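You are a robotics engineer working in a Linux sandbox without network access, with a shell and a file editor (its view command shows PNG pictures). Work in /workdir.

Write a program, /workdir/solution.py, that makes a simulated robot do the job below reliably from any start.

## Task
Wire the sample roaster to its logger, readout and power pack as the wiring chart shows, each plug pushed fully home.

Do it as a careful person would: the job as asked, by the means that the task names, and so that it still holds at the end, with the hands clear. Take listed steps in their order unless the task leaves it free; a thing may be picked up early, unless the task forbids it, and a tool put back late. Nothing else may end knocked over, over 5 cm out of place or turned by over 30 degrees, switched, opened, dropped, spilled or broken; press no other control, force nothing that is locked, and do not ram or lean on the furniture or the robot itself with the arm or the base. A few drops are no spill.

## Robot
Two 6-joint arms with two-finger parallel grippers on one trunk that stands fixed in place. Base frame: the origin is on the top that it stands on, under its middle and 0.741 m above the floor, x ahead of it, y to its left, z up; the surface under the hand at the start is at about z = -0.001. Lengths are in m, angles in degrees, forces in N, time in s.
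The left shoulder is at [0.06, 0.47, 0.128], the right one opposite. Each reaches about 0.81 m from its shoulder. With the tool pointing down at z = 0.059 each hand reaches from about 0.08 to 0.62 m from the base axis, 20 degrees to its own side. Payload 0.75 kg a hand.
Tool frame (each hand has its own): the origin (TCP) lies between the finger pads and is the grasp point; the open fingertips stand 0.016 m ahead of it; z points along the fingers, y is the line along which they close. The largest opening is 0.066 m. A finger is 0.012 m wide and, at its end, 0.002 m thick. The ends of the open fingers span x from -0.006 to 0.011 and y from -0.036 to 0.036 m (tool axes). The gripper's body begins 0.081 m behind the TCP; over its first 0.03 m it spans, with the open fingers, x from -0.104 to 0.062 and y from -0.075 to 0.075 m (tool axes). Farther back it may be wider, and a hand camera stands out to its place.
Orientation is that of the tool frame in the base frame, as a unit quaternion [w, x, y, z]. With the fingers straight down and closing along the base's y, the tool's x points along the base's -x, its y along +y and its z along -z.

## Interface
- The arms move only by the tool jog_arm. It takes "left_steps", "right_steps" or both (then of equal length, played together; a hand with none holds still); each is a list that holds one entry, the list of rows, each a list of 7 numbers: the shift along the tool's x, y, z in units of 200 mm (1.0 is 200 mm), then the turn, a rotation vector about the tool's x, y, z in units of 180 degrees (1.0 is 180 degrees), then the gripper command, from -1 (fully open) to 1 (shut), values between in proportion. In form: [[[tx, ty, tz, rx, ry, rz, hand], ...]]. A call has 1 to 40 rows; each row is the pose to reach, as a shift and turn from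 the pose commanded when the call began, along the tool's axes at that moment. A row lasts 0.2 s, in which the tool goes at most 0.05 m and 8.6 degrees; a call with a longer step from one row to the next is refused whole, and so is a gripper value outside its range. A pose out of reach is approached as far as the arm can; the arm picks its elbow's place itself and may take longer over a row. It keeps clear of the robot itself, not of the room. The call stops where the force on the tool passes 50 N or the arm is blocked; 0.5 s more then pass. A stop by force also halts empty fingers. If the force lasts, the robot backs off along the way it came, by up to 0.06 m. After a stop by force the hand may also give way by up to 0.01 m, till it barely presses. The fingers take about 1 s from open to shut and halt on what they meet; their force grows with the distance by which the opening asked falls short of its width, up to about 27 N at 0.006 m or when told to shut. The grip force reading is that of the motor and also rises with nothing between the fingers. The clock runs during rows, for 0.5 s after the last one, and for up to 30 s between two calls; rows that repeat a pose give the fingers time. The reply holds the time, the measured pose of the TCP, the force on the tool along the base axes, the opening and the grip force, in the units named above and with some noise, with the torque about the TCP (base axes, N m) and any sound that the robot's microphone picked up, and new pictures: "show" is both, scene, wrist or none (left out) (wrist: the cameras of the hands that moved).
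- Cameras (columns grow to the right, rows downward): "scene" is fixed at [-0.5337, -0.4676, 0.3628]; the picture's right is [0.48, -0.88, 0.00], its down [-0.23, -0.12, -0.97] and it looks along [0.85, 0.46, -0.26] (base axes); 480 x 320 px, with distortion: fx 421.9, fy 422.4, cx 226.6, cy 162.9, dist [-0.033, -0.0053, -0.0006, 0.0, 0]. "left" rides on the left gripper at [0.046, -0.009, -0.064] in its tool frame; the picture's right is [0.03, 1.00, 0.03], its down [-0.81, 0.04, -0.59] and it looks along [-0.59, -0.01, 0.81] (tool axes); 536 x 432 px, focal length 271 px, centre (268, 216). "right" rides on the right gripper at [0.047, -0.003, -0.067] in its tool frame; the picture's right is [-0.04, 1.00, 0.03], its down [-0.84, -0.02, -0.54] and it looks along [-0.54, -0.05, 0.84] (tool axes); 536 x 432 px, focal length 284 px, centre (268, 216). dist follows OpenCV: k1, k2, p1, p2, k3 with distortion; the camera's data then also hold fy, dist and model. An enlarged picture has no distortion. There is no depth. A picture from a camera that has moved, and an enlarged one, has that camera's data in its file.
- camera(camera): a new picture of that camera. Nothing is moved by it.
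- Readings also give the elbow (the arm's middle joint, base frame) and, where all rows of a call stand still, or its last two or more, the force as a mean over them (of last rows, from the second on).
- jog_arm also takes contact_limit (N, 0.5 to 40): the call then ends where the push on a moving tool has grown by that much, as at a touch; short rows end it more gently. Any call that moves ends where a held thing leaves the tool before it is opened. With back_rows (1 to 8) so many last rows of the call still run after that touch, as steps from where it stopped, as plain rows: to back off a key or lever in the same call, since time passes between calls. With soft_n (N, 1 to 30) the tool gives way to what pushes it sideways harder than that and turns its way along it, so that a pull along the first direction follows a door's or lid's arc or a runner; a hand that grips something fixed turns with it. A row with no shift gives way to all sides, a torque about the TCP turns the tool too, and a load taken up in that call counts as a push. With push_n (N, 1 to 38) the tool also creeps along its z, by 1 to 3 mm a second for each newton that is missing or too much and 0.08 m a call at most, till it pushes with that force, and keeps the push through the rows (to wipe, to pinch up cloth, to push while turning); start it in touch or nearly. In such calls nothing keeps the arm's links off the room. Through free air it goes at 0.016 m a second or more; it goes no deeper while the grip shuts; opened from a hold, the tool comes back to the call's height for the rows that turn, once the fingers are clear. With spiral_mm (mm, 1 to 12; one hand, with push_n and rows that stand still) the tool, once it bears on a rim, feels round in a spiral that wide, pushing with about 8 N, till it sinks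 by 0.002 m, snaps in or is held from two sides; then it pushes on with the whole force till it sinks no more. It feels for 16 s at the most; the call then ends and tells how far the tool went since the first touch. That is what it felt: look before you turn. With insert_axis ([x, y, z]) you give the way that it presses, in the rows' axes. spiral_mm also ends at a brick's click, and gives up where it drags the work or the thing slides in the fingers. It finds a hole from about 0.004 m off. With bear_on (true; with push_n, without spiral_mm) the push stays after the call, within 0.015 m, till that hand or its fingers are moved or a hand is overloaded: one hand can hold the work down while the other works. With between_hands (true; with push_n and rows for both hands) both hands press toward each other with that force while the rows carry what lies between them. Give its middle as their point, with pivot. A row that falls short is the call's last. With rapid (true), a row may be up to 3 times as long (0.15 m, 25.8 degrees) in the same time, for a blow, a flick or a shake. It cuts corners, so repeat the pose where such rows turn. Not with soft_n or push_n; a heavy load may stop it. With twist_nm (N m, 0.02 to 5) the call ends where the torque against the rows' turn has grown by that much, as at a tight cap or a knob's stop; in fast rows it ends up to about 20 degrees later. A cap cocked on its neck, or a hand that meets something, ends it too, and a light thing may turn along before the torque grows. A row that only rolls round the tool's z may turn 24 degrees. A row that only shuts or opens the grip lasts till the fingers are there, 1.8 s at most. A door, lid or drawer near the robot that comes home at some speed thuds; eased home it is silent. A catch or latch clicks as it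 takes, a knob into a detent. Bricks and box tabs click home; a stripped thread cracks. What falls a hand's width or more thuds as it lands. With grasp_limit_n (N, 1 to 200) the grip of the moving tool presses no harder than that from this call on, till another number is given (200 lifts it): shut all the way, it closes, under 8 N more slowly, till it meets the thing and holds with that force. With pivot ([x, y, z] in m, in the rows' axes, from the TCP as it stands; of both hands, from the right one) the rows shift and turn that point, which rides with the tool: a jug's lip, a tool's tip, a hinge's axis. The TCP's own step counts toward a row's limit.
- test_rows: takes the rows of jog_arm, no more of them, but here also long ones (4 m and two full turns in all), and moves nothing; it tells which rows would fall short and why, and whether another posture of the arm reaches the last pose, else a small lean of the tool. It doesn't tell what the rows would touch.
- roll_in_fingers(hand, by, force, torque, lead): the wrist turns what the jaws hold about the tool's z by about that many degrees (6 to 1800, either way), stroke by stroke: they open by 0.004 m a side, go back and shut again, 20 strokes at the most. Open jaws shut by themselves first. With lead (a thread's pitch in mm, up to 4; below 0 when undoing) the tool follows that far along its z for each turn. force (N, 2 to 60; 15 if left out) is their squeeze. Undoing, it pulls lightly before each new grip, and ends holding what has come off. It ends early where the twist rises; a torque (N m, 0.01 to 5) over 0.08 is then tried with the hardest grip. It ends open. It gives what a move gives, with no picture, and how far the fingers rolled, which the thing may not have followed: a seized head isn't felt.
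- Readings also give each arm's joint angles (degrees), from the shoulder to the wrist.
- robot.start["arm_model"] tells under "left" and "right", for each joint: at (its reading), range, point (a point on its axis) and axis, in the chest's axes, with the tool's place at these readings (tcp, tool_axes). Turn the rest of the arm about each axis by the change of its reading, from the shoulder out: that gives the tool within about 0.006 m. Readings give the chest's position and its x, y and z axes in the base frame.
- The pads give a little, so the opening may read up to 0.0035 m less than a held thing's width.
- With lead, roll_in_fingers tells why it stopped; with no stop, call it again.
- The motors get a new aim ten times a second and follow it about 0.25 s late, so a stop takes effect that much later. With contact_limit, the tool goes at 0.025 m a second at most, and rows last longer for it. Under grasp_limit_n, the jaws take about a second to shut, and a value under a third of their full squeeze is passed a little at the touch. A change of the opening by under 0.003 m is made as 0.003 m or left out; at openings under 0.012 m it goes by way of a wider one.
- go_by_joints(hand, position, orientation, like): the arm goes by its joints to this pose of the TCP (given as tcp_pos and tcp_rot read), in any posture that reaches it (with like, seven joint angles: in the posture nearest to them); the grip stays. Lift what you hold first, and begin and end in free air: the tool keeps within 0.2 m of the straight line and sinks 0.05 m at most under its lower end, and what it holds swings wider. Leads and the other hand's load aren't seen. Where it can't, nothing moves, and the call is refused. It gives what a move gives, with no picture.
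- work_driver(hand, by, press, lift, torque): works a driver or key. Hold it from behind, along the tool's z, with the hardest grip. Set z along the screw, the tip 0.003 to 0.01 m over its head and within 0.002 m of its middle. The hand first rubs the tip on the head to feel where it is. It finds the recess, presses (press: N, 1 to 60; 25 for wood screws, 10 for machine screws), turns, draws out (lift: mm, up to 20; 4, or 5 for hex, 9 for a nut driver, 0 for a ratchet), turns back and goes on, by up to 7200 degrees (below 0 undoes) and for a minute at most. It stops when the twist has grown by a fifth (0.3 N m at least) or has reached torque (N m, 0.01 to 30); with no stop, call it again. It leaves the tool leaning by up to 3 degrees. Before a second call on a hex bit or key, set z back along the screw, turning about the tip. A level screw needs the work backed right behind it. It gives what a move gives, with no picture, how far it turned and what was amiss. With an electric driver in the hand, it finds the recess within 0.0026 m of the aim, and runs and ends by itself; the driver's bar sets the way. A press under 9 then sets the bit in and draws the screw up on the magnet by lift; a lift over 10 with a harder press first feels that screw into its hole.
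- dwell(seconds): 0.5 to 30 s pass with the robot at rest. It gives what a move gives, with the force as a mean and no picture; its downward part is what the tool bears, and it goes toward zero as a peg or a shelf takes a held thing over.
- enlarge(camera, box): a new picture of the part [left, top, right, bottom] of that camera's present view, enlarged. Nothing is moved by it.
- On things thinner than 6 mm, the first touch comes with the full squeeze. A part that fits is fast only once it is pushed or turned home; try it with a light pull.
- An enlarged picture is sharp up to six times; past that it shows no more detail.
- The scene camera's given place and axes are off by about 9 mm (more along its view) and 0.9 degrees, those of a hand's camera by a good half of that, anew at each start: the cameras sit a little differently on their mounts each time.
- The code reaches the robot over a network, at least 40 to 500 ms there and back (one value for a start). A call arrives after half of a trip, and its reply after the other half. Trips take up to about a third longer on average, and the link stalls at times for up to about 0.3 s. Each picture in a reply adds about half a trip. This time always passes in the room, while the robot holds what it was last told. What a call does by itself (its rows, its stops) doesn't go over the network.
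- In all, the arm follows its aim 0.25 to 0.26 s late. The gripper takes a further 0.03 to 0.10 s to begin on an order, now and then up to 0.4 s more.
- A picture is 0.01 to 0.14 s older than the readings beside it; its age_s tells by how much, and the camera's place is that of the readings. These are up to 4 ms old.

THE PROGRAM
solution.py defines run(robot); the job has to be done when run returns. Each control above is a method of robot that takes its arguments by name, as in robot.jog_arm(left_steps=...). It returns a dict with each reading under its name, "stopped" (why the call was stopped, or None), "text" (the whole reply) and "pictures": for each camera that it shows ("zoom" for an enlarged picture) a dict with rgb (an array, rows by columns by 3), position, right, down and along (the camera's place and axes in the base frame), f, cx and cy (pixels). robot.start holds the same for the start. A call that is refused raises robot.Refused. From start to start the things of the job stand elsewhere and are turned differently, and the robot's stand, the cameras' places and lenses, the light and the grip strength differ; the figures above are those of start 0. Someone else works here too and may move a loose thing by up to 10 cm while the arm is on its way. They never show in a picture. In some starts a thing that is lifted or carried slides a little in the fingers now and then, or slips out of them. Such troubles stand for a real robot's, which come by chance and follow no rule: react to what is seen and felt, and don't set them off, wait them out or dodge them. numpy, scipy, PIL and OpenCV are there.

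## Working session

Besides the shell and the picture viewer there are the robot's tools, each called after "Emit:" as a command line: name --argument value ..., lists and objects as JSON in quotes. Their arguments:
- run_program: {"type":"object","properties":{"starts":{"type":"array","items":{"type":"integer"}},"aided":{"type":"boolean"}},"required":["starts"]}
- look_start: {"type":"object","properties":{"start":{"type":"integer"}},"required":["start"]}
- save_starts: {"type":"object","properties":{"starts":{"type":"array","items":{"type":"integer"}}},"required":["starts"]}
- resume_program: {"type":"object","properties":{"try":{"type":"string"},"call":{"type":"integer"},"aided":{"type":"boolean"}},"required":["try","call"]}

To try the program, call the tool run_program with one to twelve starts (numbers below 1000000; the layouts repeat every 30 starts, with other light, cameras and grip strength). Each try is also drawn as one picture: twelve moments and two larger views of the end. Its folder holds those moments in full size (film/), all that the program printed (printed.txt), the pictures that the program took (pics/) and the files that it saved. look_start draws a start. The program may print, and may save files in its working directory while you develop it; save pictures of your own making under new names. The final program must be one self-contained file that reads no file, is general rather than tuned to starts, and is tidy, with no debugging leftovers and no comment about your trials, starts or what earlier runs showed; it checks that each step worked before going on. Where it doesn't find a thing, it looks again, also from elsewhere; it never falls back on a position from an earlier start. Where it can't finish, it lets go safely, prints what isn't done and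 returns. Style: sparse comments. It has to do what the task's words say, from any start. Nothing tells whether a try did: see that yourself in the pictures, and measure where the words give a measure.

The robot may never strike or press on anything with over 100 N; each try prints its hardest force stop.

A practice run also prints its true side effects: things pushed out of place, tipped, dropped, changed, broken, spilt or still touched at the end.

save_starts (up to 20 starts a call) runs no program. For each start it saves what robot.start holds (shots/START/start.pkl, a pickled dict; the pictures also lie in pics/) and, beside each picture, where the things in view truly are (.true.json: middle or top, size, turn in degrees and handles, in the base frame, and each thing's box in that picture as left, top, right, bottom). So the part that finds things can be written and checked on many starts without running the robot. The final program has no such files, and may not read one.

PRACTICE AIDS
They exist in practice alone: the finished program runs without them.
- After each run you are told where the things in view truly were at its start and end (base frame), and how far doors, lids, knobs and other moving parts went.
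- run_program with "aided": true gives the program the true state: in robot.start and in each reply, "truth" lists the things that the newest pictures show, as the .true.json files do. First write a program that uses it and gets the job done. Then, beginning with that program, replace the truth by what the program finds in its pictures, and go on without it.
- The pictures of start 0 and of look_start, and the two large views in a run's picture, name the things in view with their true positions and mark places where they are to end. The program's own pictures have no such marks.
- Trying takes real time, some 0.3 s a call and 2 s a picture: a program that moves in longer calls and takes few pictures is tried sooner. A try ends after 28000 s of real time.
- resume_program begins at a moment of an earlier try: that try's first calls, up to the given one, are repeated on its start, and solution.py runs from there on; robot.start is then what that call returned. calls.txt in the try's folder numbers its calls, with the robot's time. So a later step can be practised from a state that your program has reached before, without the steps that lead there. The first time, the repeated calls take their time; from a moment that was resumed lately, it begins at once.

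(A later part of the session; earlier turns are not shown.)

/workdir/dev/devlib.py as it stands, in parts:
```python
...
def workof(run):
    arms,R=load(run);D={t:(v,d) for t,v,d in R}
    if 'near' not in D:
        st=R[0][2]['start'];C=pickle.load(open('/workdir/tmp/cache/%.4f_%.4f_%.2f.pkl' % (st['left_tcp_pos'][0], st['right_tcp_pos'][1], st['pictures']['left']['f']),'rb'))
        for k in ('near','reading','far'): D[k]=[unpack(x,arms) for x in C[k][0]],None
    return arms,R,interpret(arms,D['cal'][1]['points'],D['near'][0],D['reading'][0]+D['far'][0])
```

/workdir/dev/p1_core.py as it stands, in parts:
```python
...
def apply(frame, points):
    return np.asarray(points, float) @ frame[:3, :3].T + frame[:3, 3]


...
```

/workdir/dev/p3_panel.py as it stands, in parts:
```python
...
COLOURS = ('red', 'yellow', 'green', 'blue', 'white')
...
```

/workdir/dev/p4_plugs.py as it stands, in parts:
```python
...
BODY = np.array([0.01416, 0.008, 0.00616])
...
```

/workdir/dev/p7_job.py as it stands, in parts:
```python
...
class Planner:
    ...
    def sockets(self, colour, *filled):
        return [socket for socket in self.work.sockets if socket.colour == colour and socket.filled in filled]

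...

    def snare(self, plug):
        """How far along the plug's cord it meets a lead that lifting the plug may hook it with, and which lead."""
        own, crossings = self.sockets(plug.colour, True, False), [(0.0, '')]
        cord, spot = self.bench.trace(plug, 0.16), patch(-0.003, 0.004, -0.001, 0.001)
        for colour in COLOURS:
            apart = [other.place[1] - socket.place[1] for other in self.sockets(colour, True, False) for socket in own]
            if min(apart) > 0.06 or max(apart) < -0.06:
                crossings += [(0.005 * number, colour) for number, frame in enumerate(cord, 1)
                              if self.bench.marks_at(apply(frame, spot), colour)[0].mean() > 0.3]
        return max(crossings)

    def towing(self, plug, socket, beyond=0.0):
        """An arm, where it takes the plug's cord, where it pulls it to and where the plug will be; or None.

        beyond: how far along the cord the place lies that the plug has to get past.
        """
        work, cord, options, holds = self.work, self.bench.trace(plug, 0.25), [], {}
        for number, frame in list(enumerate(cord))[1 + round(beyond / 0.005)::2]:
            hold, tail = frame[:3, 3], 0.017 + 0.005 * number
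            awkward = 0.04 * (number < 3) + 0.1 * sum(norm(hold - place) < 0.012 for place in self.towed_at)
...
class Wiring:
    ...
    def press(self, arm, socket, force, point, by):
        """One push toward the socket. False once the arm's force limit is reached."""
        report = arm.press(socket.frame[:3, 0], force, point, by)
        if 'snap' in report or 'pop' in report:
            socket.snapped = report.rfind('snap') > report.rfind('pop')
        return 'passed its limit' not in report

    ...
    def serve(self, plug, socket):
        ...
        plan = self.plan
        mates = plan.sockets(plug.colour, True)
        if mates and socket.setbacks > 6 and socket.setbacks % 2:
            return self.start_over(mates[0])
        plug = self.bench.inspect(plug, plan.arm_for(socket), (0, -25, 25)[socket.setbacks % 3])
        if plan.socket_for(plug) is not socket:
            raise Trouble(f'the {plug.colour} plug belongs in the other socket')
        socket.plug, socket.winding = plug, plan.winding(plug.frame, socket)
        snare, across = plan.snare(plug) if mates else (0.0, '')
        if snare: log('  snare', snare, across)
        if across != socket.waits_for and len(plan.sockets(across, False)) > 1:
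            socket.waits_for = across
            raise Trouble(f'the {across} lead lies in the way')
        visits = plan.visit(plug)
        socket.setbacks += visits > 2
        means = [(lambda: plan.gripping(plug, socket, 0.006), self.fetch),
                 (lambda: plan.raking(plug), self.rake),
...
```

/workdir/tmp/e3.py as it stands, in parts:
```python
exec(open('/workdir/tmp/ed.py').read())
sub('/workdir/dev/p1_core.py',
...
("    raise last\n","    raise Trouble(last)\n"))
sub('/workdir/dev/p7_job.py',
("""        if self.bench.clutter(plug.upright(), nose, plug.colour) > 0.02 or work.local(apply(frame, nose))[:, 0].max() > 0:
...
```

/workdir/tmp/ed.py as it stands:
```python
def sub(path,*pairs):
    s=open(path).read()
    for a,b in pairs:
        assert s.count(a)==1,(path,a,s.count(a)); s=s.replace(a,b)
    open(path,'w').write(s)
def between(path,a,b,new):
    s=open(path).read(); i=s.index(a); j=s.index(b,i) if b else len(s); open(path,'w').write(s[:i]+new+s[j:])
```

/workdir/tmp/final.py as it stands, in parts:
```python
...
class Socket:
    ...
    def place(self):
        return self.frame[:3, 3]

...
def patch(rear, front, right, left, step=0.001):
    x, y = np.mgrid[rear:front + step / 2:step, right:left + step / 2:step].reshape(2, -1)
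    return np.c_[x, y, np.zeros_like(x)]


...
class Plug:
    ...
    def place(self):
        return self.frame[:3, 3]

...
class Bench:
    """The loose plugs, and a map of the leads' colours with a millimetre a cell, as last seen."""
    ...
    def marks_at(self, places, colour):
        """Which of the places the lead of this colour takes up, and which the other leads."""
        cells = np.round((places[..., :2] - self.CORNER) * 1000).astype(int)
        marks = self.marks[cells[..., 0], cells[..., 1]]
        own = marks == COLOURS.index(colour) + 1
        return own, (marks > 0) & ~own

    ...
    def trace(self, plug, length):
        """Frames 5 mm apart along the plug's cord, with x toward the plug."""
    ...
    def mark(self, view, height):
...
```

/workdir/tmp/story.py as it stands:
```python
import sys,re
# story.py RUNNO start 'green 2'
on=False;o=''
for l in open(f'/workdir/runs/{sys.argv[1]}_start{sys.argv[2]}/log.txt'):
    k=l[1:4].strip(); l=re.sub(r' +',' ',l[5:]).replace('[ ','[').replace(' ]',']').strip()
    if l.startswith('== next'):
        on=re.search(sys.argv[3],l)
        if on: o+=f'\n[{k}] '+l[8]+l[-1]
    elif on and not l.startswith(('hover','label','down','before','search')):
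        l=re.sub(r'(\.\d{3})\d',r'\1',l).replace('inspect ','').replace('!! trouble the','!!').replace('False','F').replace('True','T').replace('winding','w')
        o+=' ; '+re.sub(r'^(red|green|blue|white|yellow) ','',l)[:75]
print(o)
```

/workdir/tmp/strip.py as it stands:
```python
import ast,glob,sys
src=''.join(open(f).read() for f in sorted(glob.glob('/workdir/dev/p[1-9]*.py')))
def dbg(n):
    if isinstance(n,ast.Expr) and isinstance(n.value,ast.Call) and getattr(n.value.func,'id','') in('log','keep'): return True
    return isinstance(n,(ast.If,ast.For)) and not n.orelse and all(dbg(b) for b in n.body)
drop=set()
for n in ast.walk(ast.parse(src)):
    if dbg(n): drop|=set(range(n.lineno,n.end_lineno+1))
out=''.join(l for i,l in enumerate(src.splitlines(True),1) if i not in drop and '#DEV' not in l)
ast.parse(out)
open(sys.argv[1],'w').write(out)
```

View /workdir/tmp/m.png

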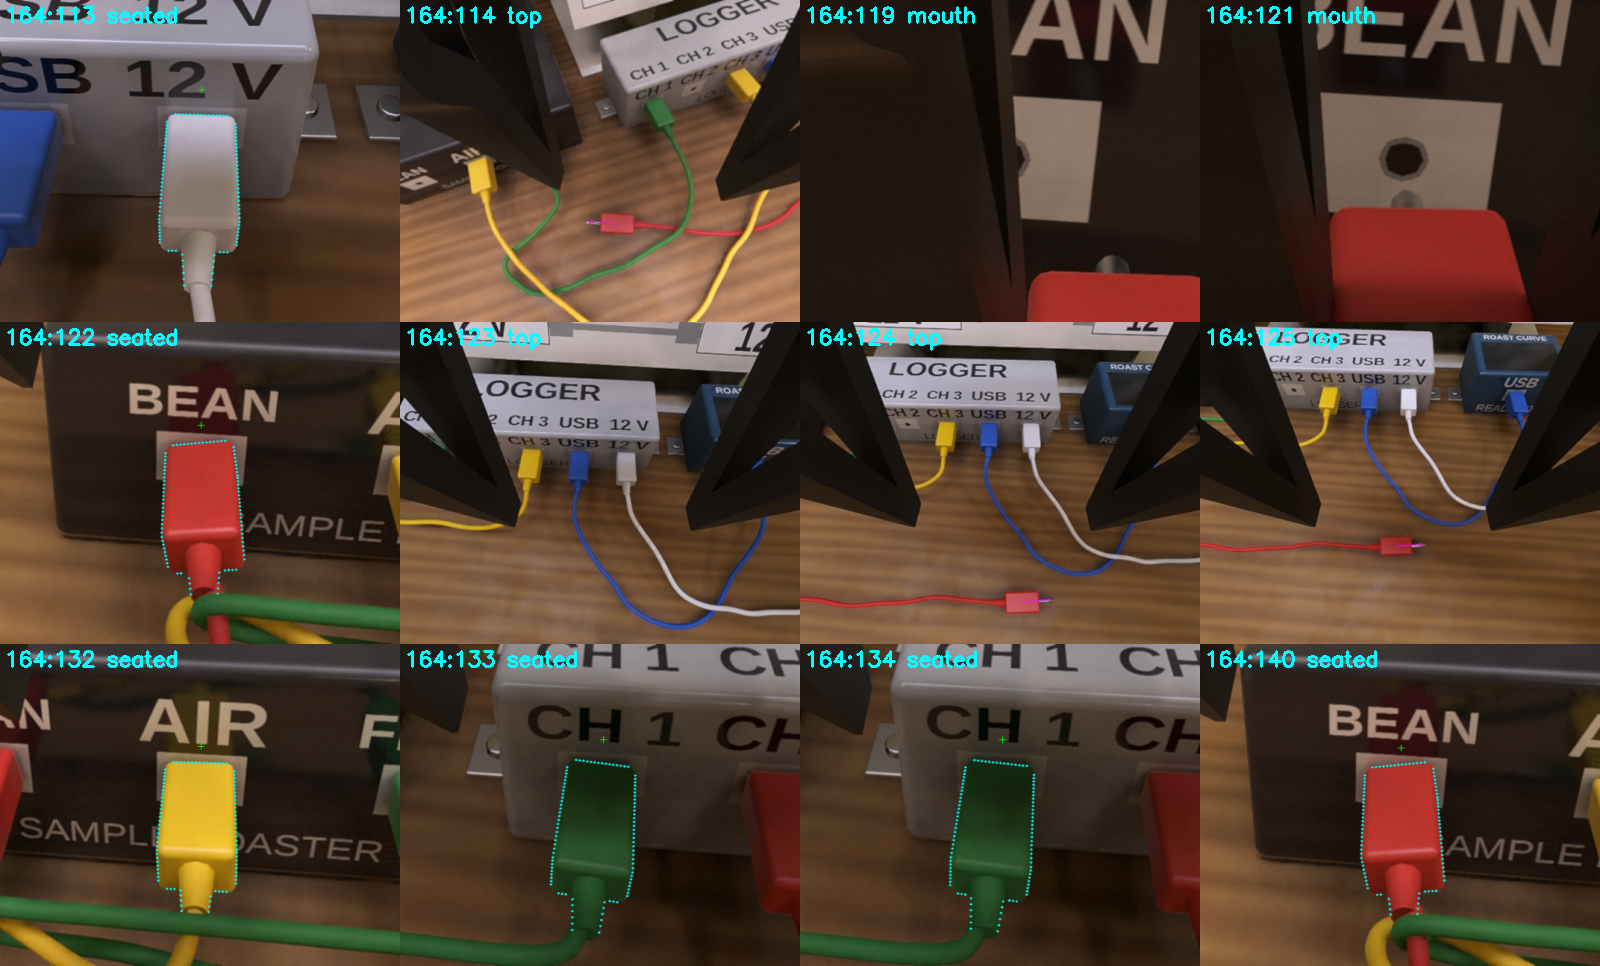

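```bash
cd /workdir && python3 tmp/story.py 023 169 'blue 6|green 3|yellow 5|white' | sed 's/ f \[[^;]*;//g; s/ press[^;]*;//g' | cut -c1-330; grep -n "gap" runs/023_start169/log.txt | tail -10 | cut -c1-80;  grep -n "gap white" runs/023_start162/log.txt | cut -c1-80; grep -n "gap red 0" runs/023_start165/log.txt | cut -c1-80; grep -n "gap green 3" runs/023_start166/log.txt | cut -c1-80; cat tmp/pk.py
```

```text
[43] b6 ; [0.296 -0.016 0.002] 71 0.99 d [-0.129 0.007] ; grip 0.32 right 30 0 F w 77 hind 0.111 ; miss [-0.1 1. -0.2] ; shut 15.0 roll 0.01 ; held [2.8 -0. 17.8] [0.4 -0.8 0.6] 1.0 ; sight [0. -0.02 0.41] 0.98 ; advance [0.2 -0.5 -0.3] for 0.0 -0.0 -0.0 ; ~ 375.6 ['stopped in row 6 (right hand): the arm was blocked; one'] ; hom
[72] g3 ; [0.303 -0.180 0.002] -88 0.96 d [-0.103 0.007] ; snare 0.035 blue ; tow 0.17 8 right [0.05 0.109 0.] beyond 0.035 ; aside 61 -0.2 0.00469148302561048 ; cord 2.5
[77] g3 ; [0.367 -0.061 0.002] -36 0.97 d [-0.053 0.007] ; pinch 61 -10 right 32 ; ends 28.1
[80] g3 ; [0.337 -0.068 0.001] -40 0.96 d [-0.083 0.006] ; grip 0.02 left 25 0 F w -34 hind 0.0 ; miss [-0.5 -0.4 -0.8] ; shut 15.0 roll -0.0 ; held [1.9 -0.3 14.8] [-0.3 0.8 -0.3] 0.93 ; sight [0. 0.06 -0.06] 0.97 ; advance [-0.4 -0.4 -0.4] for 0.0 -0.0 -0.0 ; ~ 658.4 ['stopped in row 6 (left hand): the arm was blocked; one'] ;
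[87] y5 ; [0.297 -0.149 0.002] -68 0.93 d [-0.113 0.006] ; grip 0.13 right 25 0.003 F w -62 hind 0.003 ; miss [0. 0.7 0.6] ; shut 15.0 roll -0.0 ; held [5.8 -0.1 16.3] [0.2 0.4 0.2] 0.96 ; sight [0. 0.05 -0.06] 0.96 ; advance [0. -0.5 0.1] for 0.0 -0.0 0.0 ; ~ 709.7 ['stopped in row 6 (right hand): the arm was blocked; one'] ; h
[95] w9 ; [0.210 -0.217 0.002] -64 1.0 d [-0.192 0.007] ; grip 0.02 right 25 0 F w -58 hind 0.0 ; miss [-0.3 -0.8 0.5] ; shut 15.0 roll 0.0 ; held [3.3 -0.2 16.6] [0.4 0.7 -0.5] 0.93 ; sight [0. -0.23 0.06] 0.98 ; advance [0.9 0.1 -1.] for 0.0 -0.0 -0.0 ; advance [0. 0.5 0.1] for 0.3 -0.0 0.3 ; ~ 760.6 ['stopped in row 9 (right 
[104] w7 ; [0.109 -0.126 0.002] 114 0.99 d [-0.302 0.006] ; grip 0.02 right 25 0 F w 121 hind 0.0 ; miss [0.1 -0.3 0.] ; shut 15.0 roll 0.0 ; held [3.5 -0.2 16.4] [-0.2 0.2 0.7] 0.95 ; sight [0. -0.03 0.32] 0.98 ; advance [0.4 0.3 -0.7] for 0.0 -0.0 0.0 ; ~ 815.9 ['stopped in row 7 (right hand): the arm was blocked; one'] ; home
251:[110]   gap white 7 -0.02 1.0 right tilt -1.2 0.0
253:[111]   gap red 0 0.15 1.0 left tilt -0.7 0.4
255:[112]   gap yellow 1 0.07 1.0 left tilt -1.2 0.3
257:[113]   gap green 2 0.33 1.0 left tilt -0.7 0.0
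259:[114]   gap green 3 0.47 1.0 left tilt -1.1 0.7
261:[115]   gap red 4 0.26 1.0 right tilt 0.0 0.2
263:[116]   gap yellow 5 -0.04 1.0 right tilt -1.2 0.2
265:[117]   gap blue 6 0.26 1.0 right tilt -0.2 -2.8
267:[118]   gap blue 8 0.47 1.0 right tilt -0.2 -4.1
269:[119]   gap white 9 0.18 1.0 right tilt -0.6 -0.1
137:[ 67]   gap white 9 -0.01 1.0 right tilt 0.2 0.4
158:[ 76]   gap white 7 -0.09 1.0 right tilt -0.8 0.4
258:[120]   gap white 7 0.82 1.0 right tilt -0.3 2.5
260:[121]   gap white 9 1.01 1.0 right tilt 0.8 -2.5
270:[122]   gap white 9 0.53 1.0 right tilt 0.1 -3.1
28:[ 22]   gap red 0 6.59 1.0 left tilt 1.0 1.8
39:[ 23]   gap red 0 0.94 1.0 left tilt -0.3 1.4
274:[125]   gap red 0 0.87 1.0 left tilt -0.7 0.5
104:[ 52]   gap green 3 0.51 1.0 left tilt -2.3 1.2
253:[103]   gap green 3 0.77 1.0 left tilt -1.7 0.7
exec(open('/workdir/dev/devlib.py').read())
# python3 tmp/pk.py RUNNO start:k,k-k start:k ...   (RAW=1: no overlay; COLS, SC)
out=[]
for a in sys.argv[2:]:
    s,l=a.split(':'); arms,R=load(f'/workdir/runs/{sys.argv[1]}_start{s}'); ks=[]
    for b in l.split(','):
        b=list(map(int,b.split('-'))); ks+=range(b[0],b[-1]+1)
    for k in ks:
        t,vs,d=R[k]
        for v in vs:
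            im=v.rgb.copy()
            if 'plug' in d and not os.environ.get('RAW'):
                try: im=draw_fit(v,d['plug'],d['scale'])
                except Exception: pass
            for c,f in d.get('plugs',[]):
                p=v.project(apply(f,[[0,0,0],[.025,0,0]])).astype(int)
                if np.abs(p).max()<3000: cv2.arrowedLine(im,tuple(p[0]),tuple(p[1]),(255,0,255),1)
            out.append((im,f'{s}:{k} {t}'))
n=len(out); size=(520,420) if n<=6 else (400,322) if n<=12 else (320,258)
tile([flip(cv2.resize(i,size,interpolation=cv2.INTER_AREA),t) for i,t in out],min(n,3) if n<=6 else 4 if n<=12 else 5)
```

```bash
cd /workdir && python3 -W ignore tmp/pk.py 023 169:72,74-77,87,117-118 162:77,80-84,120-122 165:22,23,125
```

```text
(no output)
```

View /workdir/tmp/m.png

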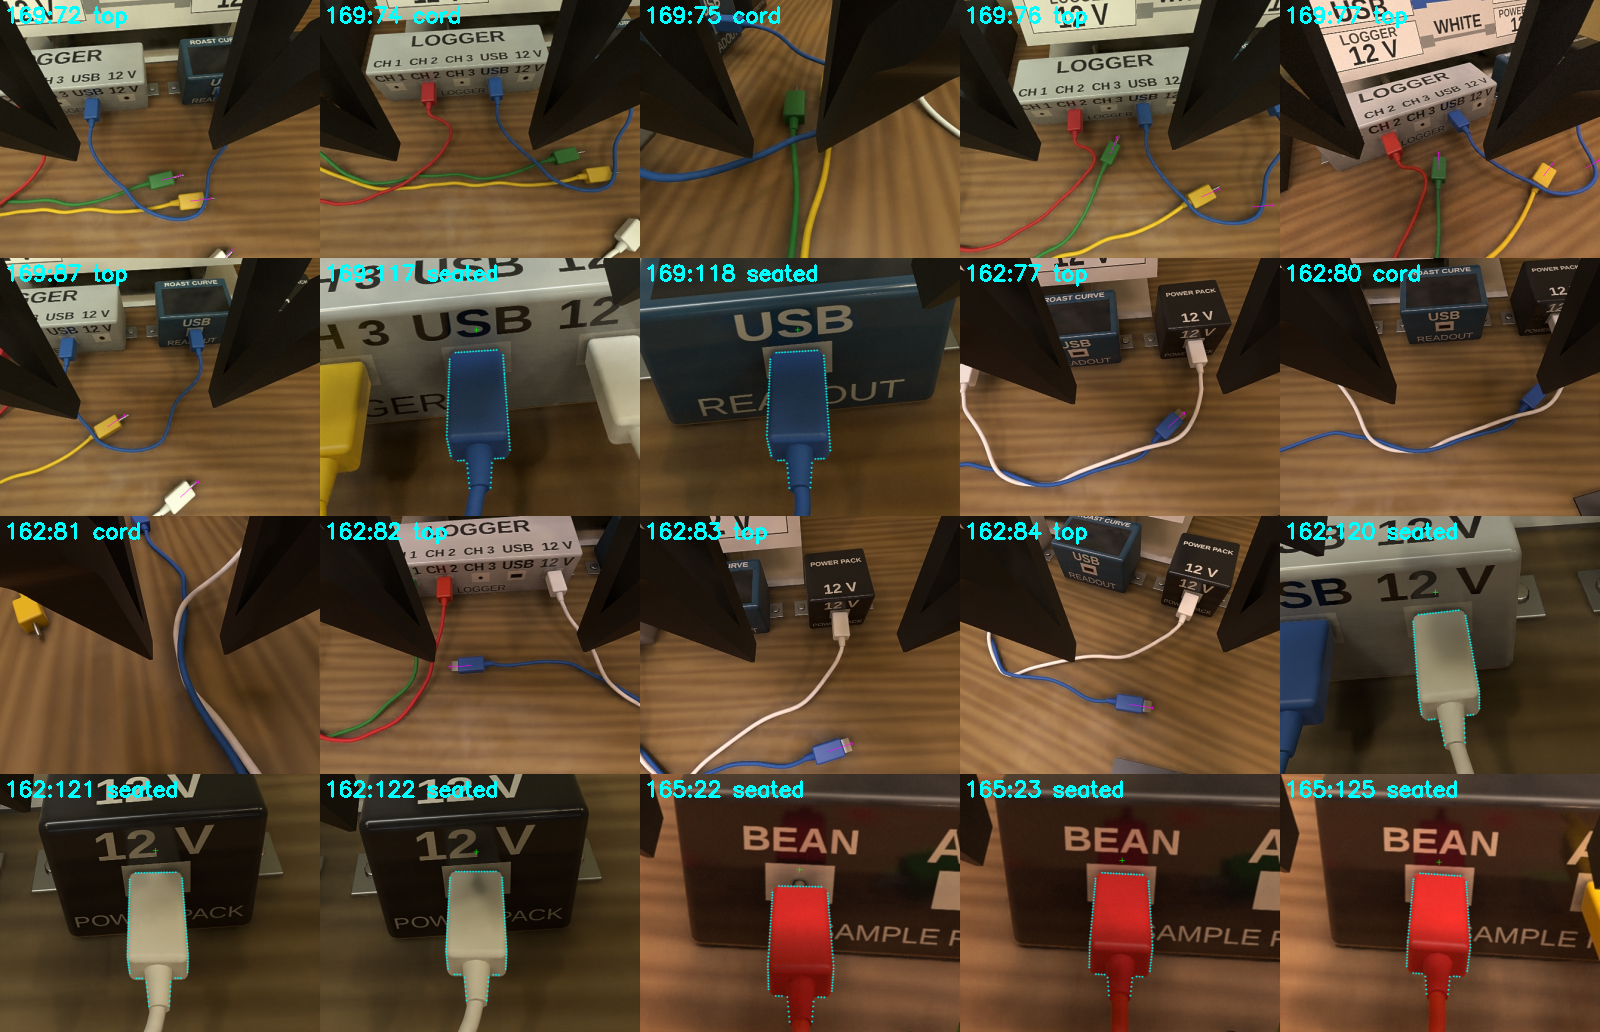

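```bash
cd /workdir && grep -h "  aside" runs/02[23]*/log.txt | awk '{printf "%.3f ", $NF}'; echo; cat > tmp/q3.py <<'E'
exec(open('/workdir/dev/devlib.py').read())
import re
def log(*a): pass
for run in sorted(glob.glob('/workdir/runs/'+sys.argv[1]+'_start*')):
    arms,R,work=workof(run); B=Bench(work,[]); o=[]; yaws={}; cur=None
    for l in open(run+'/log.txt'):
        if not l.startswith('['): continue
        k=int(l[1:4]); w=l[5:].split()
        if not w: continue
        if w[0]=='==': cur=w[2][0]+w[3]; col=w[2]
        if w[0]=='inspect': ki=k
        if w[0]=='gap': work.sockets[int(w[2])].filled=True; yaws.setdefault(w[1][0]+w[2],[]).append(float(w[-1]))
        if w[0]=='shut':
            B.mark(R[ki-1][1][0],BODY[2]); p=Plug(col,R[ki][2]['plug']); cord=B.trace(p,.12); spot=patch(-.003,.004,-.001,.001); x=''
            for c in COLOURS:
                if c!=col and all(s.filled for s in work.sockets if s.colour==c):
                    n=[i*5 for i,f in enumerate(cord) if B.marks_at(apply(f,spot),c)[0].mean()>.3]
                    if n: x+=f'{c[0]}{n[0]}'
            if x: o.append(cur+':'+x)
    print(run[-3:],*o,'| turned',*[f'{k}{v[-1]:+.0f}' for k,v in yaws.items() if abs(v[-1])>1.8],flush=True)
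E
(python3 -W ignore tmp/q3.py 022 > tmp/a.txt & python3 -W ignore tmp/q3.py 023 > tmp/b.txt; wait); cat tmp/a.txt tmp/b.txt
```

```text
0.032 0.000 0.000 0.000 0.009 0.000 0.011 0.014 0.004 0.001 0.000 0.000 0.001 0.000 0.067 0.065 0.065 0.000 0.000 0.015 0.000 0.000 0.001 0.000 0.000 0.004 0.000 0.000 0.000 0.004 0.016 0.000 0.000 
150 r0:g25 | turned
151 y1:r110 | turned
152 | turned g3+2
153 | turned b8+3
154 y1:g50 | turned
155 w9:b90 r0:y110 w7:b105 | turned
156 | turned
157 | turned
158 | turned
159 g2:r55 | turned
160 | turned
161 g3:b110 g3:b45 y1:r30g95 | turned b6-3
162 b6:w100 | turned w9-3 w7+2
163 | turned
164 r0:y90g35 | turned g2-2 g3-2 r0+2
165 | turned
166 | turned
167 | turned
168 g2:r45 g2:r45 | turned
169 g2:r95 y1:r85 y5:b0 | turned b8-4 b6-3
170 w9:b115 | turned
171 | turned
172 g2:r105 | turned
173 r0:g115 | turned
```

```bash
cd /workdir && cat > tmp/e4.py <<'E'
exec(open('/workdir/tmp/ed.py').read())
between('/workdir/dev/p7_job.py',"    def snare(self, plug):","    def towing(",'''    def snare(self, plug):
        """How far along the plug's cord it meets a lead that lifting the plug may hook it with, and which lead.

        That is a finished lead close by the plug or, with the other plug in, one whose sockets lie off to one side.
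        """
        own, crossings = self.sockets(plug.colour, True, False), [(0.0, '')]
        cord, spot = self.bench.trace(plug, 0.16), patch(-0.003, 0.004, -0.001, 0.001)
        for colour in COLOURS:
            apart = [other.place[1] - socket.place[1] for other in self.sockets(colour, True, False) for socket in own]
            stretch = [] if self.sockets(colour, False) else cord[:10]
            if self.sockets(plug.colour, True) and (min(apart) > 0.06 or max(apart) < -0.06):
                stretch = cord
            crossings += [(0.005 * number, colour) for number, frame in enumerate(stretch, 1)
                          if self.bench.marks_at(apply(frame, spot), colour)[0].mean() > 0.3]
        return max(crossings)

''')
sub('/workdir/dev/p7_job.py',
("plan.snare(plug) if mates else (0.0, '')","plan.snare(plug)"),
("False once the arm's force limit is reached.","False once the arm's force limit is reached or the fingers have slid off."),
("return 'passed its limit' not in report","return 'passed its limit' not in report and 'left the tool' not in report"))
E
python3 tmp/e4.py && python3 tmp/strip.py tmp/final.py && python3 tmp/lint.py tmp/final.py && ./build.sh dev/zdev.py
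```

```text
unused in rake {'socket'}
unused in pinch {'socket'}
undefined set()
1976                 print(f'Not done: the {socket.colour} plug for socket {number} from the left {state}.')
1983         print(f'Nothing is wired: {trouble}.')
```

Emit:
run_program --starts '[174,175,176,177,178,179,180,181,182,183,184,164]'

```text
start 174: the program ran to its end; ended at 754 s after 420 calls; force stops 0; side effects: none; picture: runs/024_start174/film.png
truly, at the start (base frame, m): red lead middle [0.303, -0.115, 0.004]; red plug middle [0.383, 0.087, 0.005], turned -12.0 degrees; red plug middle [0.333, -0.32, 0.005], turned -162.0 degrees; yellow lead middle [0.244, -0.142, 0.001]; yellow plug middle [0.213, 0.069, 0.005], turned -26.0 degrees; yellow plug middle [0.218, -0.345, 0.005], turned 155.0 degrees; green lead middle [0.47, -0.049, 0.002]; green plug middle [0.429, 0.139, 0.005], turned 17.0 degrees; green plug middle [0.472, -0.236, 0.005], turned 146.0 degrees; blue lead middle [0.386, -0.236, 0.001]; blue plug middle [0.355, -0.088, 0.005], turned -32.0 degrees; blue plug middle [0.429, -0.39, 0.005], turned 173.0 degrees; white lead middle [0.279, -0.213, 0.003]; white plug middle [0.278, -0.025, 0.006], turned 32.0 degrees; white plug middle [0.276, -0.383, 0.005], turned -119.0 degrees; slate display stand middle [0.365, 0.602, 0.015], turned -85.0 degrees
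truly, at the end (base frame, m): red lead middle [0.363, 0.014, 0.013]; red plug middle [0.459, 0.152, 0.032], turned -85.0 degrees; yellow lead middle [0.366, -0.029, 0.013]; yellow plug middle [0.463, 0.099, 0.032], turned -85.0 degrees; green lead middle [0.376, -0.032, 0.014]; green plug middle [0.468, 0.047, 0.031], turned -85.0 degrees; blue lead middle [0.411, -0.289, 0.015]; blue plug middle [0.486, -0.197, 0.032], turned -86.0 degrees; blue plug middle [0.502, -0.364, 0.032], turned -85.0 degrees; white lead middle [0.415, -0.373, 0.014]; white plug middle [0.491, -0.239, 0.032], turned -85.0 degrees; white plug middle [0.514, -0.493, 0.032], turned -85.0 degrees; tube cap middle [0.274, 0.356, 0.007], turned -89.0 degrees; tube cap middle [0.324, 0.324, 0.007], turned -48.0 degrees; dust cover middle [0.258, 0.582, 0.03], turned -85.0 degrees; tube cap middle [0.192, 0.283, 0.007], turned -56.0 degrees

start 175: the program ran to its end; ended at 901 s after 514 calls; force stops 0; side effects: none; picture: runs/024_start175/film.png
truly, at the start (base frame, m): red lead middle [0.383, -0.048, 0.002]; red plug middle [0.335, 0.18, 0.006], turned 28.0 degrees; red plug middle [0.376, -0.279, 0.006], turned 165.0 degrees; yellow lead middle [0.124, 0.03, 0.002]; yellow plug middle [0.172, -0.17, 0.006], turned -130.0 degrees; green lead middle [0.411, 0.008, 0.002]; green plug middle [0.424, 0.185, 0.006], turned 37.0 degrees; green plug middle [0.436, -0.174, 0.006], turned -153.0 degrees; blue lead middle [0.255, -0.164, 0.004]; blue plug middle [0.293, -0.034, 0.006], turned -71.0 degrees; blue plug middle [0.326, -0.31, 0.006], turned -138.0 degrees; white lead middle [0.335, -0.098, 0.002]; white plug middle [0.315, 0.081, 0.006], turned 48.0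 degrees; white plug middle [0.272, -0.287, 0.006], turned 160.0 degrees; wiring chart middle [0.61, -0.137, 0.166], turned -93.0 degrees; tube cap middle [0.354, 0.383, 0.008], turned -132.0 degrees
truly, at the end (base frame, m): red lead middle [0.336, 0.138, 0.012]; red plug middle [0.452, 0.267, 0.033], turned -93.0 degrees; red plug middle [0.435, 0.002, 0.033], turned -94.0 degrees; yellow lead middle [0.332, 0.102, 0.014]; yellow plug middle [0.449, 0.214, 0.033], turned -93.0 degrees; yellow plug middle [0.432, -0.04, 0.033], turned -95.0 degrees; green lead middle [0.34, 0.107, 0.015]; green plug middle [0.446, 0.16, 0.033], turned -94.0 degrees; green plug middle [0.437, 0.045, 0.033], turned -93.0 degrees; blue lead middle [0.34, -0.152, 0.015]; blue plug middle [0.427, -0.083, 0.033], turned -94.0 degrees; blue plug middle [0.417, -0.25, 0.033], turned -94.0 degrees; white lead middle [0.33, -0.248, 0.014]; white plug middle [0.424, -0.126, 0.033], turned -94.0 degrees; white plug middle [0.409, -0.38, 0.033], turned -94.0 degrees; tube cap middle [0.227, 0.41, 0.008], turned -106.0 degrees

start 176: the program ran to its end; ended at 904 s after 529 calls; force stops 1, the hardest at 64 N; side effects: none; picture: runs/024_start176/film.png
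truly, at the start (base frame, m): red lead middle [0.257, 0.04, 0.002]; red plug middle [0.292, 0.25, 0.006], turned -47.0 degrees; yellow lead middle [0.295, -0.07, 0.005]; yellow plug middle [0.364, 0.136, 0.007], turned -17.0 degrees; yellow plug middle [0.26, -0.284, 0.006], turned 146.0 degrees; green lead middle [0.337, 0.022, 0.002]; green plug middle [0.324, 0.216, 0.006], turned 4.0 degrees; green plug middle [0.351, -0.172, 0.006], turned -176.0 degrees; blue lead middle [0.323, -0.153, 0.002]; blue plug middle [0.321, 0.019, 0.006], turned 1.0 degrees; blue plug middle [0.323, -0.324, 0.006], turned -180.0 degrees; white plug middle [0.167, 0.011, 0.006], turned 38.0 degrees; white plug middle [0.201, -0.367, 0.006], turned -139.0 degrees; wiring chart middle [0.571, -0.16, 0.152], turned -97.0 degrees; tube cap middle [0.305, 0.384, 0.007], turned -48.0 degrees
truly, at the end (base frame, m): red lead middle [0.308, 0.145, 0.016]; red plug middle [0.428, 0.261, 0.033], turned -96.0 degrees; red plug middle [0.4, -0.003, 0.034], turned -96.0 degrees; yellow lead middle [0.301, 0.092, 0.014]; yellow plug middle [0.423, 0.208, 0.033], turned -96.0 degrees; yellow plug middle [0.396, -0.046, 0.033], turned -96.0 degrees; green lead middle [0.336, 0.14, 0.014]; green plug middle [0.418, 0.155, 0.033], turned -96.0 degrees; green plug middle [0.404, 0.039, 0.033], turned -96.0 degrees; blue lead middle [0.297, -0.162, 0.016]; blue plug middle [0.389, -0.088, 0.033], turned -96.0 degrees; blue plug middle [0.373, -0.254, 0.033], turned -96.0 degrees; white lead middle [0.286, -0.251, 0.016]; white plug middle [0.385, -0.13, 0.033], turned -97.0 degrees; white plug middle [0.36, -0.384, 0.033], turned -96.0 degrees; tube cap middle [0.305, 0.384, 0.007], turned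 -48.0 degrees

start 177: the program ran to its end; ended at 791 s after 453 calls; force stops 2, the hardest at 55 N; side effects: none; picture: runs/024_start177/film.png
truly, at the start (base frame, m): red lead middle [0.308, -0.151, -0.003]; red plug middle [0.287, 0.063, 0.001], turned 48.0 degrees; red plug middle [0.266, -0.378, 0.001], turned 172.0 degrees; yellow lead middle [0.126, -0.018, -0.003]; yellow plug middle [0.174, 0.209, 0.001], turned -6.0 degrees; yellow plug middle [0.067, -0.242, 0.001], turned 175.0 degrees; green lead middle [0.364, 0.009, -0.003]; green plug middle [0.379, 0.2, 0.001], turned -8.0 degrees; green plug middle [0.342, -0.181, 0.001], turned 156.0 degrees; blue lead middle [0.259, -0.213, -0.003]; blue plug middle [0.279, -0.043, 0.001], turned -7.0 degrees; blue plug middle [0.24, -0.383, 0.001], turned 175.0 degrees; white lead middle [0.254, -0.146, -0.001]; white plug middle [0.227, 0.051, 0.001], turned 22.0 degrees; white plug middle [0.286, -0.345, 0.003], turned -169.0 degrees; wiring chart middle [0.546, -0.224, 0.149], turned -105.0 degrees
truly, at the end (base frame, m): red lead middle [0.321, 0.083, 0.008]; red plug middle [0.459, 0.195, 0.027], turned -104.0 degrees; red plug middle [0.389, -0.061, 0.027], turned -104.0 degrees; yellow lead middle [0.31, 0.056, 0.009]; yellow plug middle [0.445, 0.145, 0.027], turned -104.0 degrees; yellow plug middle [0.379, -0.101, 0.027], turned -104.0 degrees; green lead middle [0.32, 0.062, 0.012]; green plug middle [0.433, 0.095, 0.027], turned -105.0 degrees; green plug middle [0.4, -0.021, 0.027], turned -104.0 degrees; blue lead middle [0.265, -0.203, 0.01]; blue plug middle [0.366, -0.141, 0.027], turned -103.0 degrees; blue plug middle [0.325, -0.304, 0.027],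 turned -104.0 degrees; white lead middle [0.242, -0.287, 0.006]; white plug middle [0.357, -0.181, 0.027], turned -105.0 degrees; white plug middle [0.293, -0.43, 0.026], turned -106.0 degrees; tube cap middle [0.274, 0.349, 0.002], turned -164.0 degrees

start 178: the program ran to its end; ended at 741 s after 439 calls; force stops 0; side effects: none; picture: runs/024_start178/film.png
truly, at the start (base frame, m): red lead middle [0.289, -0.043, -0.004]; red plug middle [0.366, 0.158, 0.0], turned 23.0 degrees; red plug middle [0.233, -0.255, 0.0], turned -176.0 degrees; yellow lead middle [0.204, 0.014, -0.004]; yellow plug middle [0.224, 0.247, 0.0], turned -5.0 degrees; green lead middle [0.414, -0.021, -0.004]; green plug middle [0.424, 0.141, 0.0], turned 54.0 degrees; green plug middle [0.407, -0.196, 0.0], turned -149.0 degrees; blue lead middle [0.344, -0.194, -0.004]; blue plug middle [0.374, -0.027, 0.0], turned -16.0 degrees; blue plug middle [0.333, -0.364, 0.0], turned 175.0 degrees; white lead middle [0.2, -0.176, -0.002]; white plug middle [0.257, -0.361, 0.0], turned -145.0 degrees; wiring chart middle [0.611, -0.177, 0.15], turned -96.0 degrees; tube cap middle [0.24, 0.37, 0.001], turned -48.0 degrees
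truly, at the end (base frame, m): red lead middle [0.356, 0.112, 0.007]; red plug middle [0.476, 0.231, 0.026], turned -96.0 degrees; red plug middle [0.443, -0.032, 0.026], turned -97.0 degrees; yellow lead middle [0.348, 0.069, 0.008]; yellow plug middle [0.471, 0.18, 0.026], turned -96.0 degrees; yellow plug middle [0.439, -0.073, 0.026], turned -96.0 degrees; green lead middle [0.357, 0.084, 0.01]; green plug middle [0.465, 0.129, 0.026], turned -96.0 degrees; green plug middle [0.448, 0.009, 0.026], turned -96.0 degrees; blue lead middle [0.341, -0.188, 0.009]; blue plug middle [0.432, -0.113, 0.025], turned -96.0 degrees; blue plug middle [0.414, -0.281, 0.026], turned -96.0 degrees; white lead middle [0.329, -0.279, 0.01]; white plug middle [0.428, -0.154, 0.026], turned -96.0 degrees; white plug middle [0.401, -0.41, 0.026], turned -96.0 degrees; tube cap middle [0.24, 0.37, 0.001], turned -48.0 degrees

start 179: the program ran to its end; ended at 1133 s after 564 calls; force stops 0; side effects: none; picture: runs/024_start179/film.png
truly, at the start (base frame, m): red lead middle [0.312, 0.005, 0.002]; red plug middle [0.354, 0.235, 0.006], turned -10.0 degrees; red plug middle [0.27, -0.226, 0.006], turned 170.0 degrees; yellow lead middle [0.283, -0.076, 0.004]; yellow plug middle [0.269, 0.114, 0.007], turned 4.0 degrees; yellow plug middle [0.21, -0.288, 0.006], turned 146.0 degrees; green lead middle [0.392, 0.05, 0.002]; green plug middle [0.431, 0.233, 0.006], turned -10.0 degrees; green plug middle [0.341, -0.123, 0.006], turned 159.0 degrees; blue lead middle [0.329, -0.147, 0.002]; blue plug middle [0.346, 0.024, 0.006], turned -10.0 degrees; blue plug middle [0.333, -0.318, 0.006], turned -175.0 degrees; white lead middle [0.245, -0.036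, 0.002]; white plug middle [0.233, 0.159, 0.006], turned 23.0 degrees; white plug middle [0.201, -0.228, 0.006], turned 155.0 degrees; wiring chart middle [0.568, -0.141, 0.157], turned -99.0 degrees
truly, at the end (base frame, m): red lead middle [0.315, 0.134, 0.013]; red plug middle [0.437, 0.255, 0.033], turned -96.0 degrees; red plug middle [0.406, -0.008, 0.033], turned -96.0 degrees; yellow lead middle [0.321, 0.087, 0.017]; yellow plug middle [0.431, 0.202, 0.033], turned -96.0 degrees; yellow plug middle [0.401, -0.051, 0.033], turned -96.0 degrees; green lead middle [0.326, 0.105, 0.015]; green plug middle [0.425, 0.149, 0.033], turned -96.0 degrees; green plug middle [0.411, 0.034, 0.033], turned -96.0 degrees; blue lead middle [0.302, -0.18, 0.016]; blue plug middle [0.394, -0.094, 0.032], turned -94.0 degrees; blue plug middle [0.376, -0.259, 0.033], turned -96.0 degrees; white lead middle [0.289, -0.256, 0.017]; white plug middle [0.39, -0.136, 0.033], turned -96.0 degrees; white plug middle [0.362, -0.389, 0.033], turned -97.0 degrees; tube cap middle [0.255, 0.4, 0.007], turned -131.0 degrees

start 180: the program ran to its end; ended at 856 s after 466 calls; force stops 1, the hardest at 50 N; side effects: none; picture: runs/024_start180/film.png
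truly, at the start (base frame, m): red lead middle [0.219, -0.025, 0.001]; red plug middle [0.308, 0.185, 0.005], turned -8.0 degrees; red plug middle [0.159, -0.241, 0.005], turned 180.0 degrees; yellow lead middle [0.154, -0.104, 0.003]; yellow plug middle [0.129, -0.333, 0.005], turned 172.0 degrees; green lead middle [0.284, -0.066, 0.003]; green plug middle [0.376, 0.094, 0.005], turned -47.0 degrees; green plug middle [0.304, -0.234, 0.005], turned -142.0 degrees; blue lead middle [0.246, -0.196, 0.001]; blue plug middle [0.258, -0.043, 0.005], turned -18.0 degrees; blue plug middle [0.202, -0.356, 0.005], turned 149.0 degrees; white lead middle [0.144, -0.126, 0.001]; white plug middle [0.227, 0.049, 0.005], turned -47.0 degrees; white plug middle [0.087, -0.317, 0.005], turned 149.0 degrees; wiring chart middle [0.513, -0.207, 0.165], turned -105.0 degrees; tube cap middle [0.319, 0.377, 0.006], turned -96.0 degrees
truly, at the end (base frame, m): red lead middle [0.303, 0.12, 0.012]; red plug middle [0.441, 0.218, 0.031], turned -105.0 degrees; red plug middle [0.37, -0.037, 0.031], turned -105.0 degrees; yellow lead middle [0.29, 0.076, 0.014]; yellow plug middle [0.428, 0.168, 0.031], turned -105.0 degrees; yellow plug middle [0.359, -0.078, 0.031], turned -105.0 degrees; green lead middle [0.301, 0.084, 0.013]; green plug middle [0.414, 0.117, 0.031], turned -105.0 degrees; green plug middle [0.38, 0.003, 0.031], turned -105.0 degrees; blue lead middle [0.247, -0.177, 0.013]; blue plug middle [0.346, -0.118, 0.031], turned -106.0 degrees; blue plug middle [0.302, -0.28, 0.031], turned -105.0 degrees; white lead middle [0.22, -0.256, 0.014]; white plug middle [0.335, -0.158, 0.031], turned -105.0 degrees; white plug middle [0.269, -0.406, 0.031], turned -105.0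 degrees; tube cap middle [0.222, 0.425, 0.006], turned -73.0 degrees
truly, parts that move: light switch rocker turns from -7 (shut) to 7 (open) degrees: 7 at the start, 7 to 7 on the way, 7 at the end

start 181: the program ran to its end; ended at 878 s after 482 calls; force stops 3, the hardest at 53 N; side effects: none; picture: runs/024_start181/film.png
truly, at the start (base frame, m): red lead middle [0.314, 0.046, 0.002]; red plug middle [0.315, 0.279, 0.004], turned 14.0 degrees; red plug middle [0.311, -0.187, 0.004], turned 180.0 degrees; yellow lead middle [0.289, -0.049, -0.001]; yellow plug middle [0.353, -0.274, 0.003], turned -164.0 degrees; green lead middle [0.316, 0.105, -0.001]; green plug middle [0.375, 0.271, 0.003], turned -47.0 degrees; green plug middle [0.351, -0.08, 0.003], turned -161.0 degrees; blue lead middle [0.454, -0.117, -0.001]; blue plug middle [0.456, 0.055, 0.003], turned -5.0 degrees; blue plug middle [0.442, -0.287, 0.003], turned 168.0 degrees; white lead middle [0.26, -0.115, -0.001]; white plug middle [0.298, -0.313, 0.003], turned -170.0 degrees; wiring chart middle [0.655, -0.067, 0.154], turned -85.0 degrees; tube cap middle [0.307, 0.457, 0.004], turned -125.0 degrees; tube cap middle [0.388, 0.484, 0.004], turned -138.0 degrees
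truly, at the end (base frame, m): red lead middle [0.347, 0.195, 0.012]; red plug middle [0.436, 0.35, 0.03], turned -86.0 degrees; red plug middle [0.456, 0.085, 0.03], turned -85.0 degrees; yellow lead middle [0.34, 0.16, 0.011]; yellow plug middle [0.44, 0.297, 0.03], turned -85.0 degrees; yellow plug middle [0.459, 0.042, 0.03], turned -85.0 degrees; green lead middle [0.358, 0.16, 0.014]; green plug middle [0.445, 0.243, 0.03], turned -86.0 degrees; green plug middle [0.452, 0.128, 0.03], turned -85.0 degrees; blue lead middle [0.383, -0.093, 0.013]; blue plug middle [0.46, 0.0, 0.03], turned -85.0 degrees; blue plug middle [0.473, -0.167, 0.03], turned -86.0 degrees; white lead middle [0.388, -0.185, 0.014]; white plug middle [0.464, -0.043, 0.03], turned -85.0 degrees; white plug middle [0.484, -0.297, 0.03], turned -86.0 degrees; tube cap middle [0.307, 0.457, 0.004], turned -125.0 degrees

start 182: the program ran to its end; ended at 1030 s after 505 calls; force stops 0; side effects: none; picture: runs/024_start182/film.png
truly, at the start (base frame, m): red lead middle [0.298, 0.045, -0.001]; red plug middle [0.28, 0.276, 0.002], turned 16.0 degrees; red plug middle [0.256, -0.154, 0.003], turned 121.0 degrees; yellow lead middle [0.173, -0.04, -0.001]; green lead middle [0.345, 0.01, -0.001]; green plug middle [0.356, 0.204, 0.002], turned -3.0 degrees; green plug middle [0.35, -0.184, 0.002], turned -172.0 degrees; blue lead middle [0.322, -0.129, -0.001]; blue plug middle [0.318, 0.042, 0.003], turned -4.0 degrees; blue plug middle [0.364, -0.293, 0.003], turned -155.0 degrees; white lead middle [0.338, -0.04, 0.0]; white plug middle [0.331, 0.148, 0.002], turned 0.0 degrees; white plug middle [0.38, -0.22, 0.002], turned 162.0 degrees; wiring chart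 middle [0.582, -0.11, 0.16], turned -92.0 degrees; tube cap middle [0.381, 0.417, 0.003], turned -48.0 degrees; tube cap middle [0.331, 0.505, 0.003], turned -111.0 degrees
truly, at the end (base frame, m): red lead middle [0.3, 0.164, 0.01]; red plug middle [0.412, 0.289, 0.029], turned -92.0 degrees; red plug middle [0.402, 0.024, 0.029], turned -92.0 degrees; yellow lead middle [0.297, 0.115, 0.01]; yellow plug middle [0.41, 0.236, 0.029], turned -92.0 degrees; yellow plug middle [0.401, -0.019, 0.03], turned -92.0 degrees; green lead middle [0.313, 0.149, 0.012]; green plug middle [0.408, 0.182, 0.029], turned -92.0 degrees; green plug middle [0.403, 0.067, 0.03], turned -92.0 degrees; blue lead middle [0.312, -0.15, 0.011]; blue plug middle [0.397, -0.063, 0.029], turned -90.0 degrees; blue plug middle [0.392, -0.229, 0.029], turned -92.0 degrees; white lead middle [0.307, -0.229, 0.01]; white plug middle [0.396, -0.105, 0.029], turned -92.0 degrees; white plug middle [0.388, -0.359, 0.029], turned -92.0 degrees; tube cap middle [0.204, 0.414, 0.003], turned -115.0 degrees

start 183: the program ran to its end; ended at 819 s after 460 calls; force stops 1, the hardest at 55 N; side effects: none; picture: runs/024_start183/film.png
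truly, at the start (base frame, m): red lead middle [0.307, 0.14, -0.006]; red plug middle [0.331, 0.368, -0.003], turned -17.0 degrees; red plug middle [0.323, -0.09, -0.003], turned 178.0 degrees; yellow lead middle [0.218, -0.14, -0.005]; yellow plug middle [0.24, 0.062, -0.002], turned 36.0 degrees; yellow plug middle [0.175, -0.341, -0.003], turned -140.0 degrees; green lead middle [0.371, 0.039, -0.004]; green plug middle [0.4, 0.225, -0.003], turned -20.0 degrees; green plug middle [0.414, -0.133, -0.002], turned -143.0 degrees; blue lead middle [0.388, -0.125, -0.005]; blue plug middle [0.355, 0.041, -0.002], turned 13.0 degrees; blue plug middle [0.362, -0.282, -0.003], turned 135.0 degrees; white lead middle [0.28, -0.078, -0.006]; white plug middle [0.283, 0.123, -0.003], turned -1.0 degrees; white plug middle [0.278, -0.279, -0.003], turned 179.0 degrees; tube cap middle [0.273, 0.399, -0.001], turned -146.0 degrees
truly, at the end (base frame, m): red lead middle [0.352, 0.166, 0.004]; red plug middle [0.467, 0.293, 0.023], turned -92.0 degrees; red plug middle [0.45, 0.028, 0.023], turned -93.0 degrees; yellow lead middle [0.348, 0.127, 0.005]; yellow plug middle [0.464, 0.242, 0.023], turned -93.0 degrees; yellow plug middle [0.448, -0.013, 0.023], turned -92.0 degrees; green lead middle [0.392, 0.168, 0.005]; green plug middle [0.462, 0.191, 0.023], turned -93.0 degrees; green plug middle [0.452, 0.069, 0.023], turned -93.0 degrees; blue lead middle [0.358, -0.131, 0.005]; blue plug middle [0.444, -0.053, 0.023], turned -92.0 degrees; blue plug middle [0.436, -0.223, 0.023], turned -91.0 degrees; white lead middle [0.352, -0.223, 0.006]; white plug middle [0.442, -0.094, 0.023], turned -93.0 degrees; white plug middle [0.431, -0.352, 0.023], turned -93.0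 degrees; tube cap middle [0.273, 0.399, -0.001], turned -146.0 degrees

start 184: the program ran to its end; ended at 1000 s after 543 calls; force stops 1, the hardest at 56 N; side effects: none; picture: runs/024_start184/film.png
truly, at the start (base frame, m): red lead middle [0.324, 0.036, -0.002]; red plug middle [0.412, 0.244, 0.001], turned -9.0 degrees; red plug middle [0.214, -0.165, 0.001], turned 156.0 degrees; yellow lead middle [0.156, -0.028, -0.003]; yellow plug middle [0.285, 0.144, 0.001], turned -7.0 degrees; yellow plug middle [0.026, -0.186, 0.001], turned -169.0 degrees; green lead middle [0.316, -0.025, -0.002]; green plug middle [0.34, 0.167, 0.001], turned -6.0 degrees; green plug middle [0.284, -0.215, 0.001], turned 171.0 degrees; blue lead middle [0.223, -0.237, -0.001]; blue plug middle [0.252, -0.069, 0.007], turned -5.0 degrees; blue plug middle [0.176, -0.4, 0.001], turned 166.0 degrees; white lead middle [0.235, -0.107, -0.002]; white plug middle [0.246, 0.088, 0.001], turned 12.0 degrees; white plug middle [0.163, -0.274, 0.001], turned 115.0 degrees; wiring chart middle [0.521, -0.255, 0.164], turned -102.0 degrees
truly, at the end (base frame, m): red lead middle [0.296, 0.049, 0.006]; red plug middle [0.429, 0.166, 0.027], turned -102.0 degrees; red plug middle [0.37, -0.093, 0.027], turned -102.0 degrees; yellow lead middle [0.284, 0.018, 0.009]; yellow plug middle [0.418, 0.115, 0.027], turned -102.0 degrees; yellow plug middle [0.361, -0.133, 0.027], turned -103.0 degrees; green lead middle [0.294, 0.027, 0.011]; green plug middle [0.407, 0.065, 0.027], turned -102.0 degrees; green plug middle [0.379, -0.052, 0.027], turned -102.0 degrees; blue lead middle [0.25, -0.239, 0.011]; blue plug middle [0.35, -0.174, 0.027], turned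 -102.0 degrees; blue plug middle [0.315, -0.338, 0.027], turned -102.0 degrees; white lead middle [0.233, -0.329, 0.006]; white plug middle [0.342, -0.214, 0.027], turned -103.0 degrees; white plug middle [0.288, -0.465, 0.027], turned -102.0 degrees; tube cap middle [0.418, 0.341, 0.002], turned -150.0 degrees

start 164: the program ran to its end; ended at 697 s after 379 calls; force stops 0; side effects: none; picture: runs/024_start164/film.png
truly, at the start (base frame, m): red lead middle [0.271, -0.129, 0.002]; red plug middle [0.337, 0.094, 0.006], turned -11.0 degrees; red plug middle [0.222, -0.354, 0.006], turned -177.0 degrees; yellow lead middle [0.188, -0.039, 0.002]; yellow plug middle [0.217, 0.183, 0.006], turned 13.0 degrees; yellow plug middle [0.078, -0.239, 0.006], turned 150.0 degrees; green lead middle [0.367, -0.017, 0.002]; green plug middle [0.41, 0.172, 0.006], turned -13.0 degrees; green plug middle [0.323, -0.208, 0.006], turned 167.0 degrees; blue lead middle [0.36, -0.124, 0.004]; blue plug middle [0.347, 0.047, 0.006], turned 0.0 degrees; blue plug middle [0.359, -0.294, 0.006], turned 168.0 degrees; white lead middle [0.271, -0.028, 0.003]; white plug middle [0.327, 0.157, 0.006], turned -34.0 degrees; white plug middle [0.283, -0.227, 0.006], turned -171.0 degrees; wiring chart middle [0.564, -0.194, 0.166], turned -101.0 degrees
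truly, at the end (base frame, m): red lead middle [0.319, 0.114, 0.015]; red plug middle [0.449, 0.225, 0.034], turned -100.0 degrees; yellow lead middle [0.31, 0.069, 0.015]; yellow plug middle [0.439, 0.171, 0.034], turned -100.0 degrees; yellow plug middle [0.393, -0.08, 0.034], turned -99.0 degrees; green lead middle [0.318, 0.079, 0.016]; blue lead middle [0.285, -0.19, 0.017]; blue plug middle [0.383, -0.122, 0.034], turned -101.0 degrees; blue plug middle [0.354, -0.286, 0.034], turned -100.0 degrees; white lead middle [0.266, -0.278, 0.017]; white plug middle [0.331, -0.414, 0.034], turned -100.0 degrees; wiring chart middle [0.564, -0.194, 0.166], turned -101.0 degrees
```

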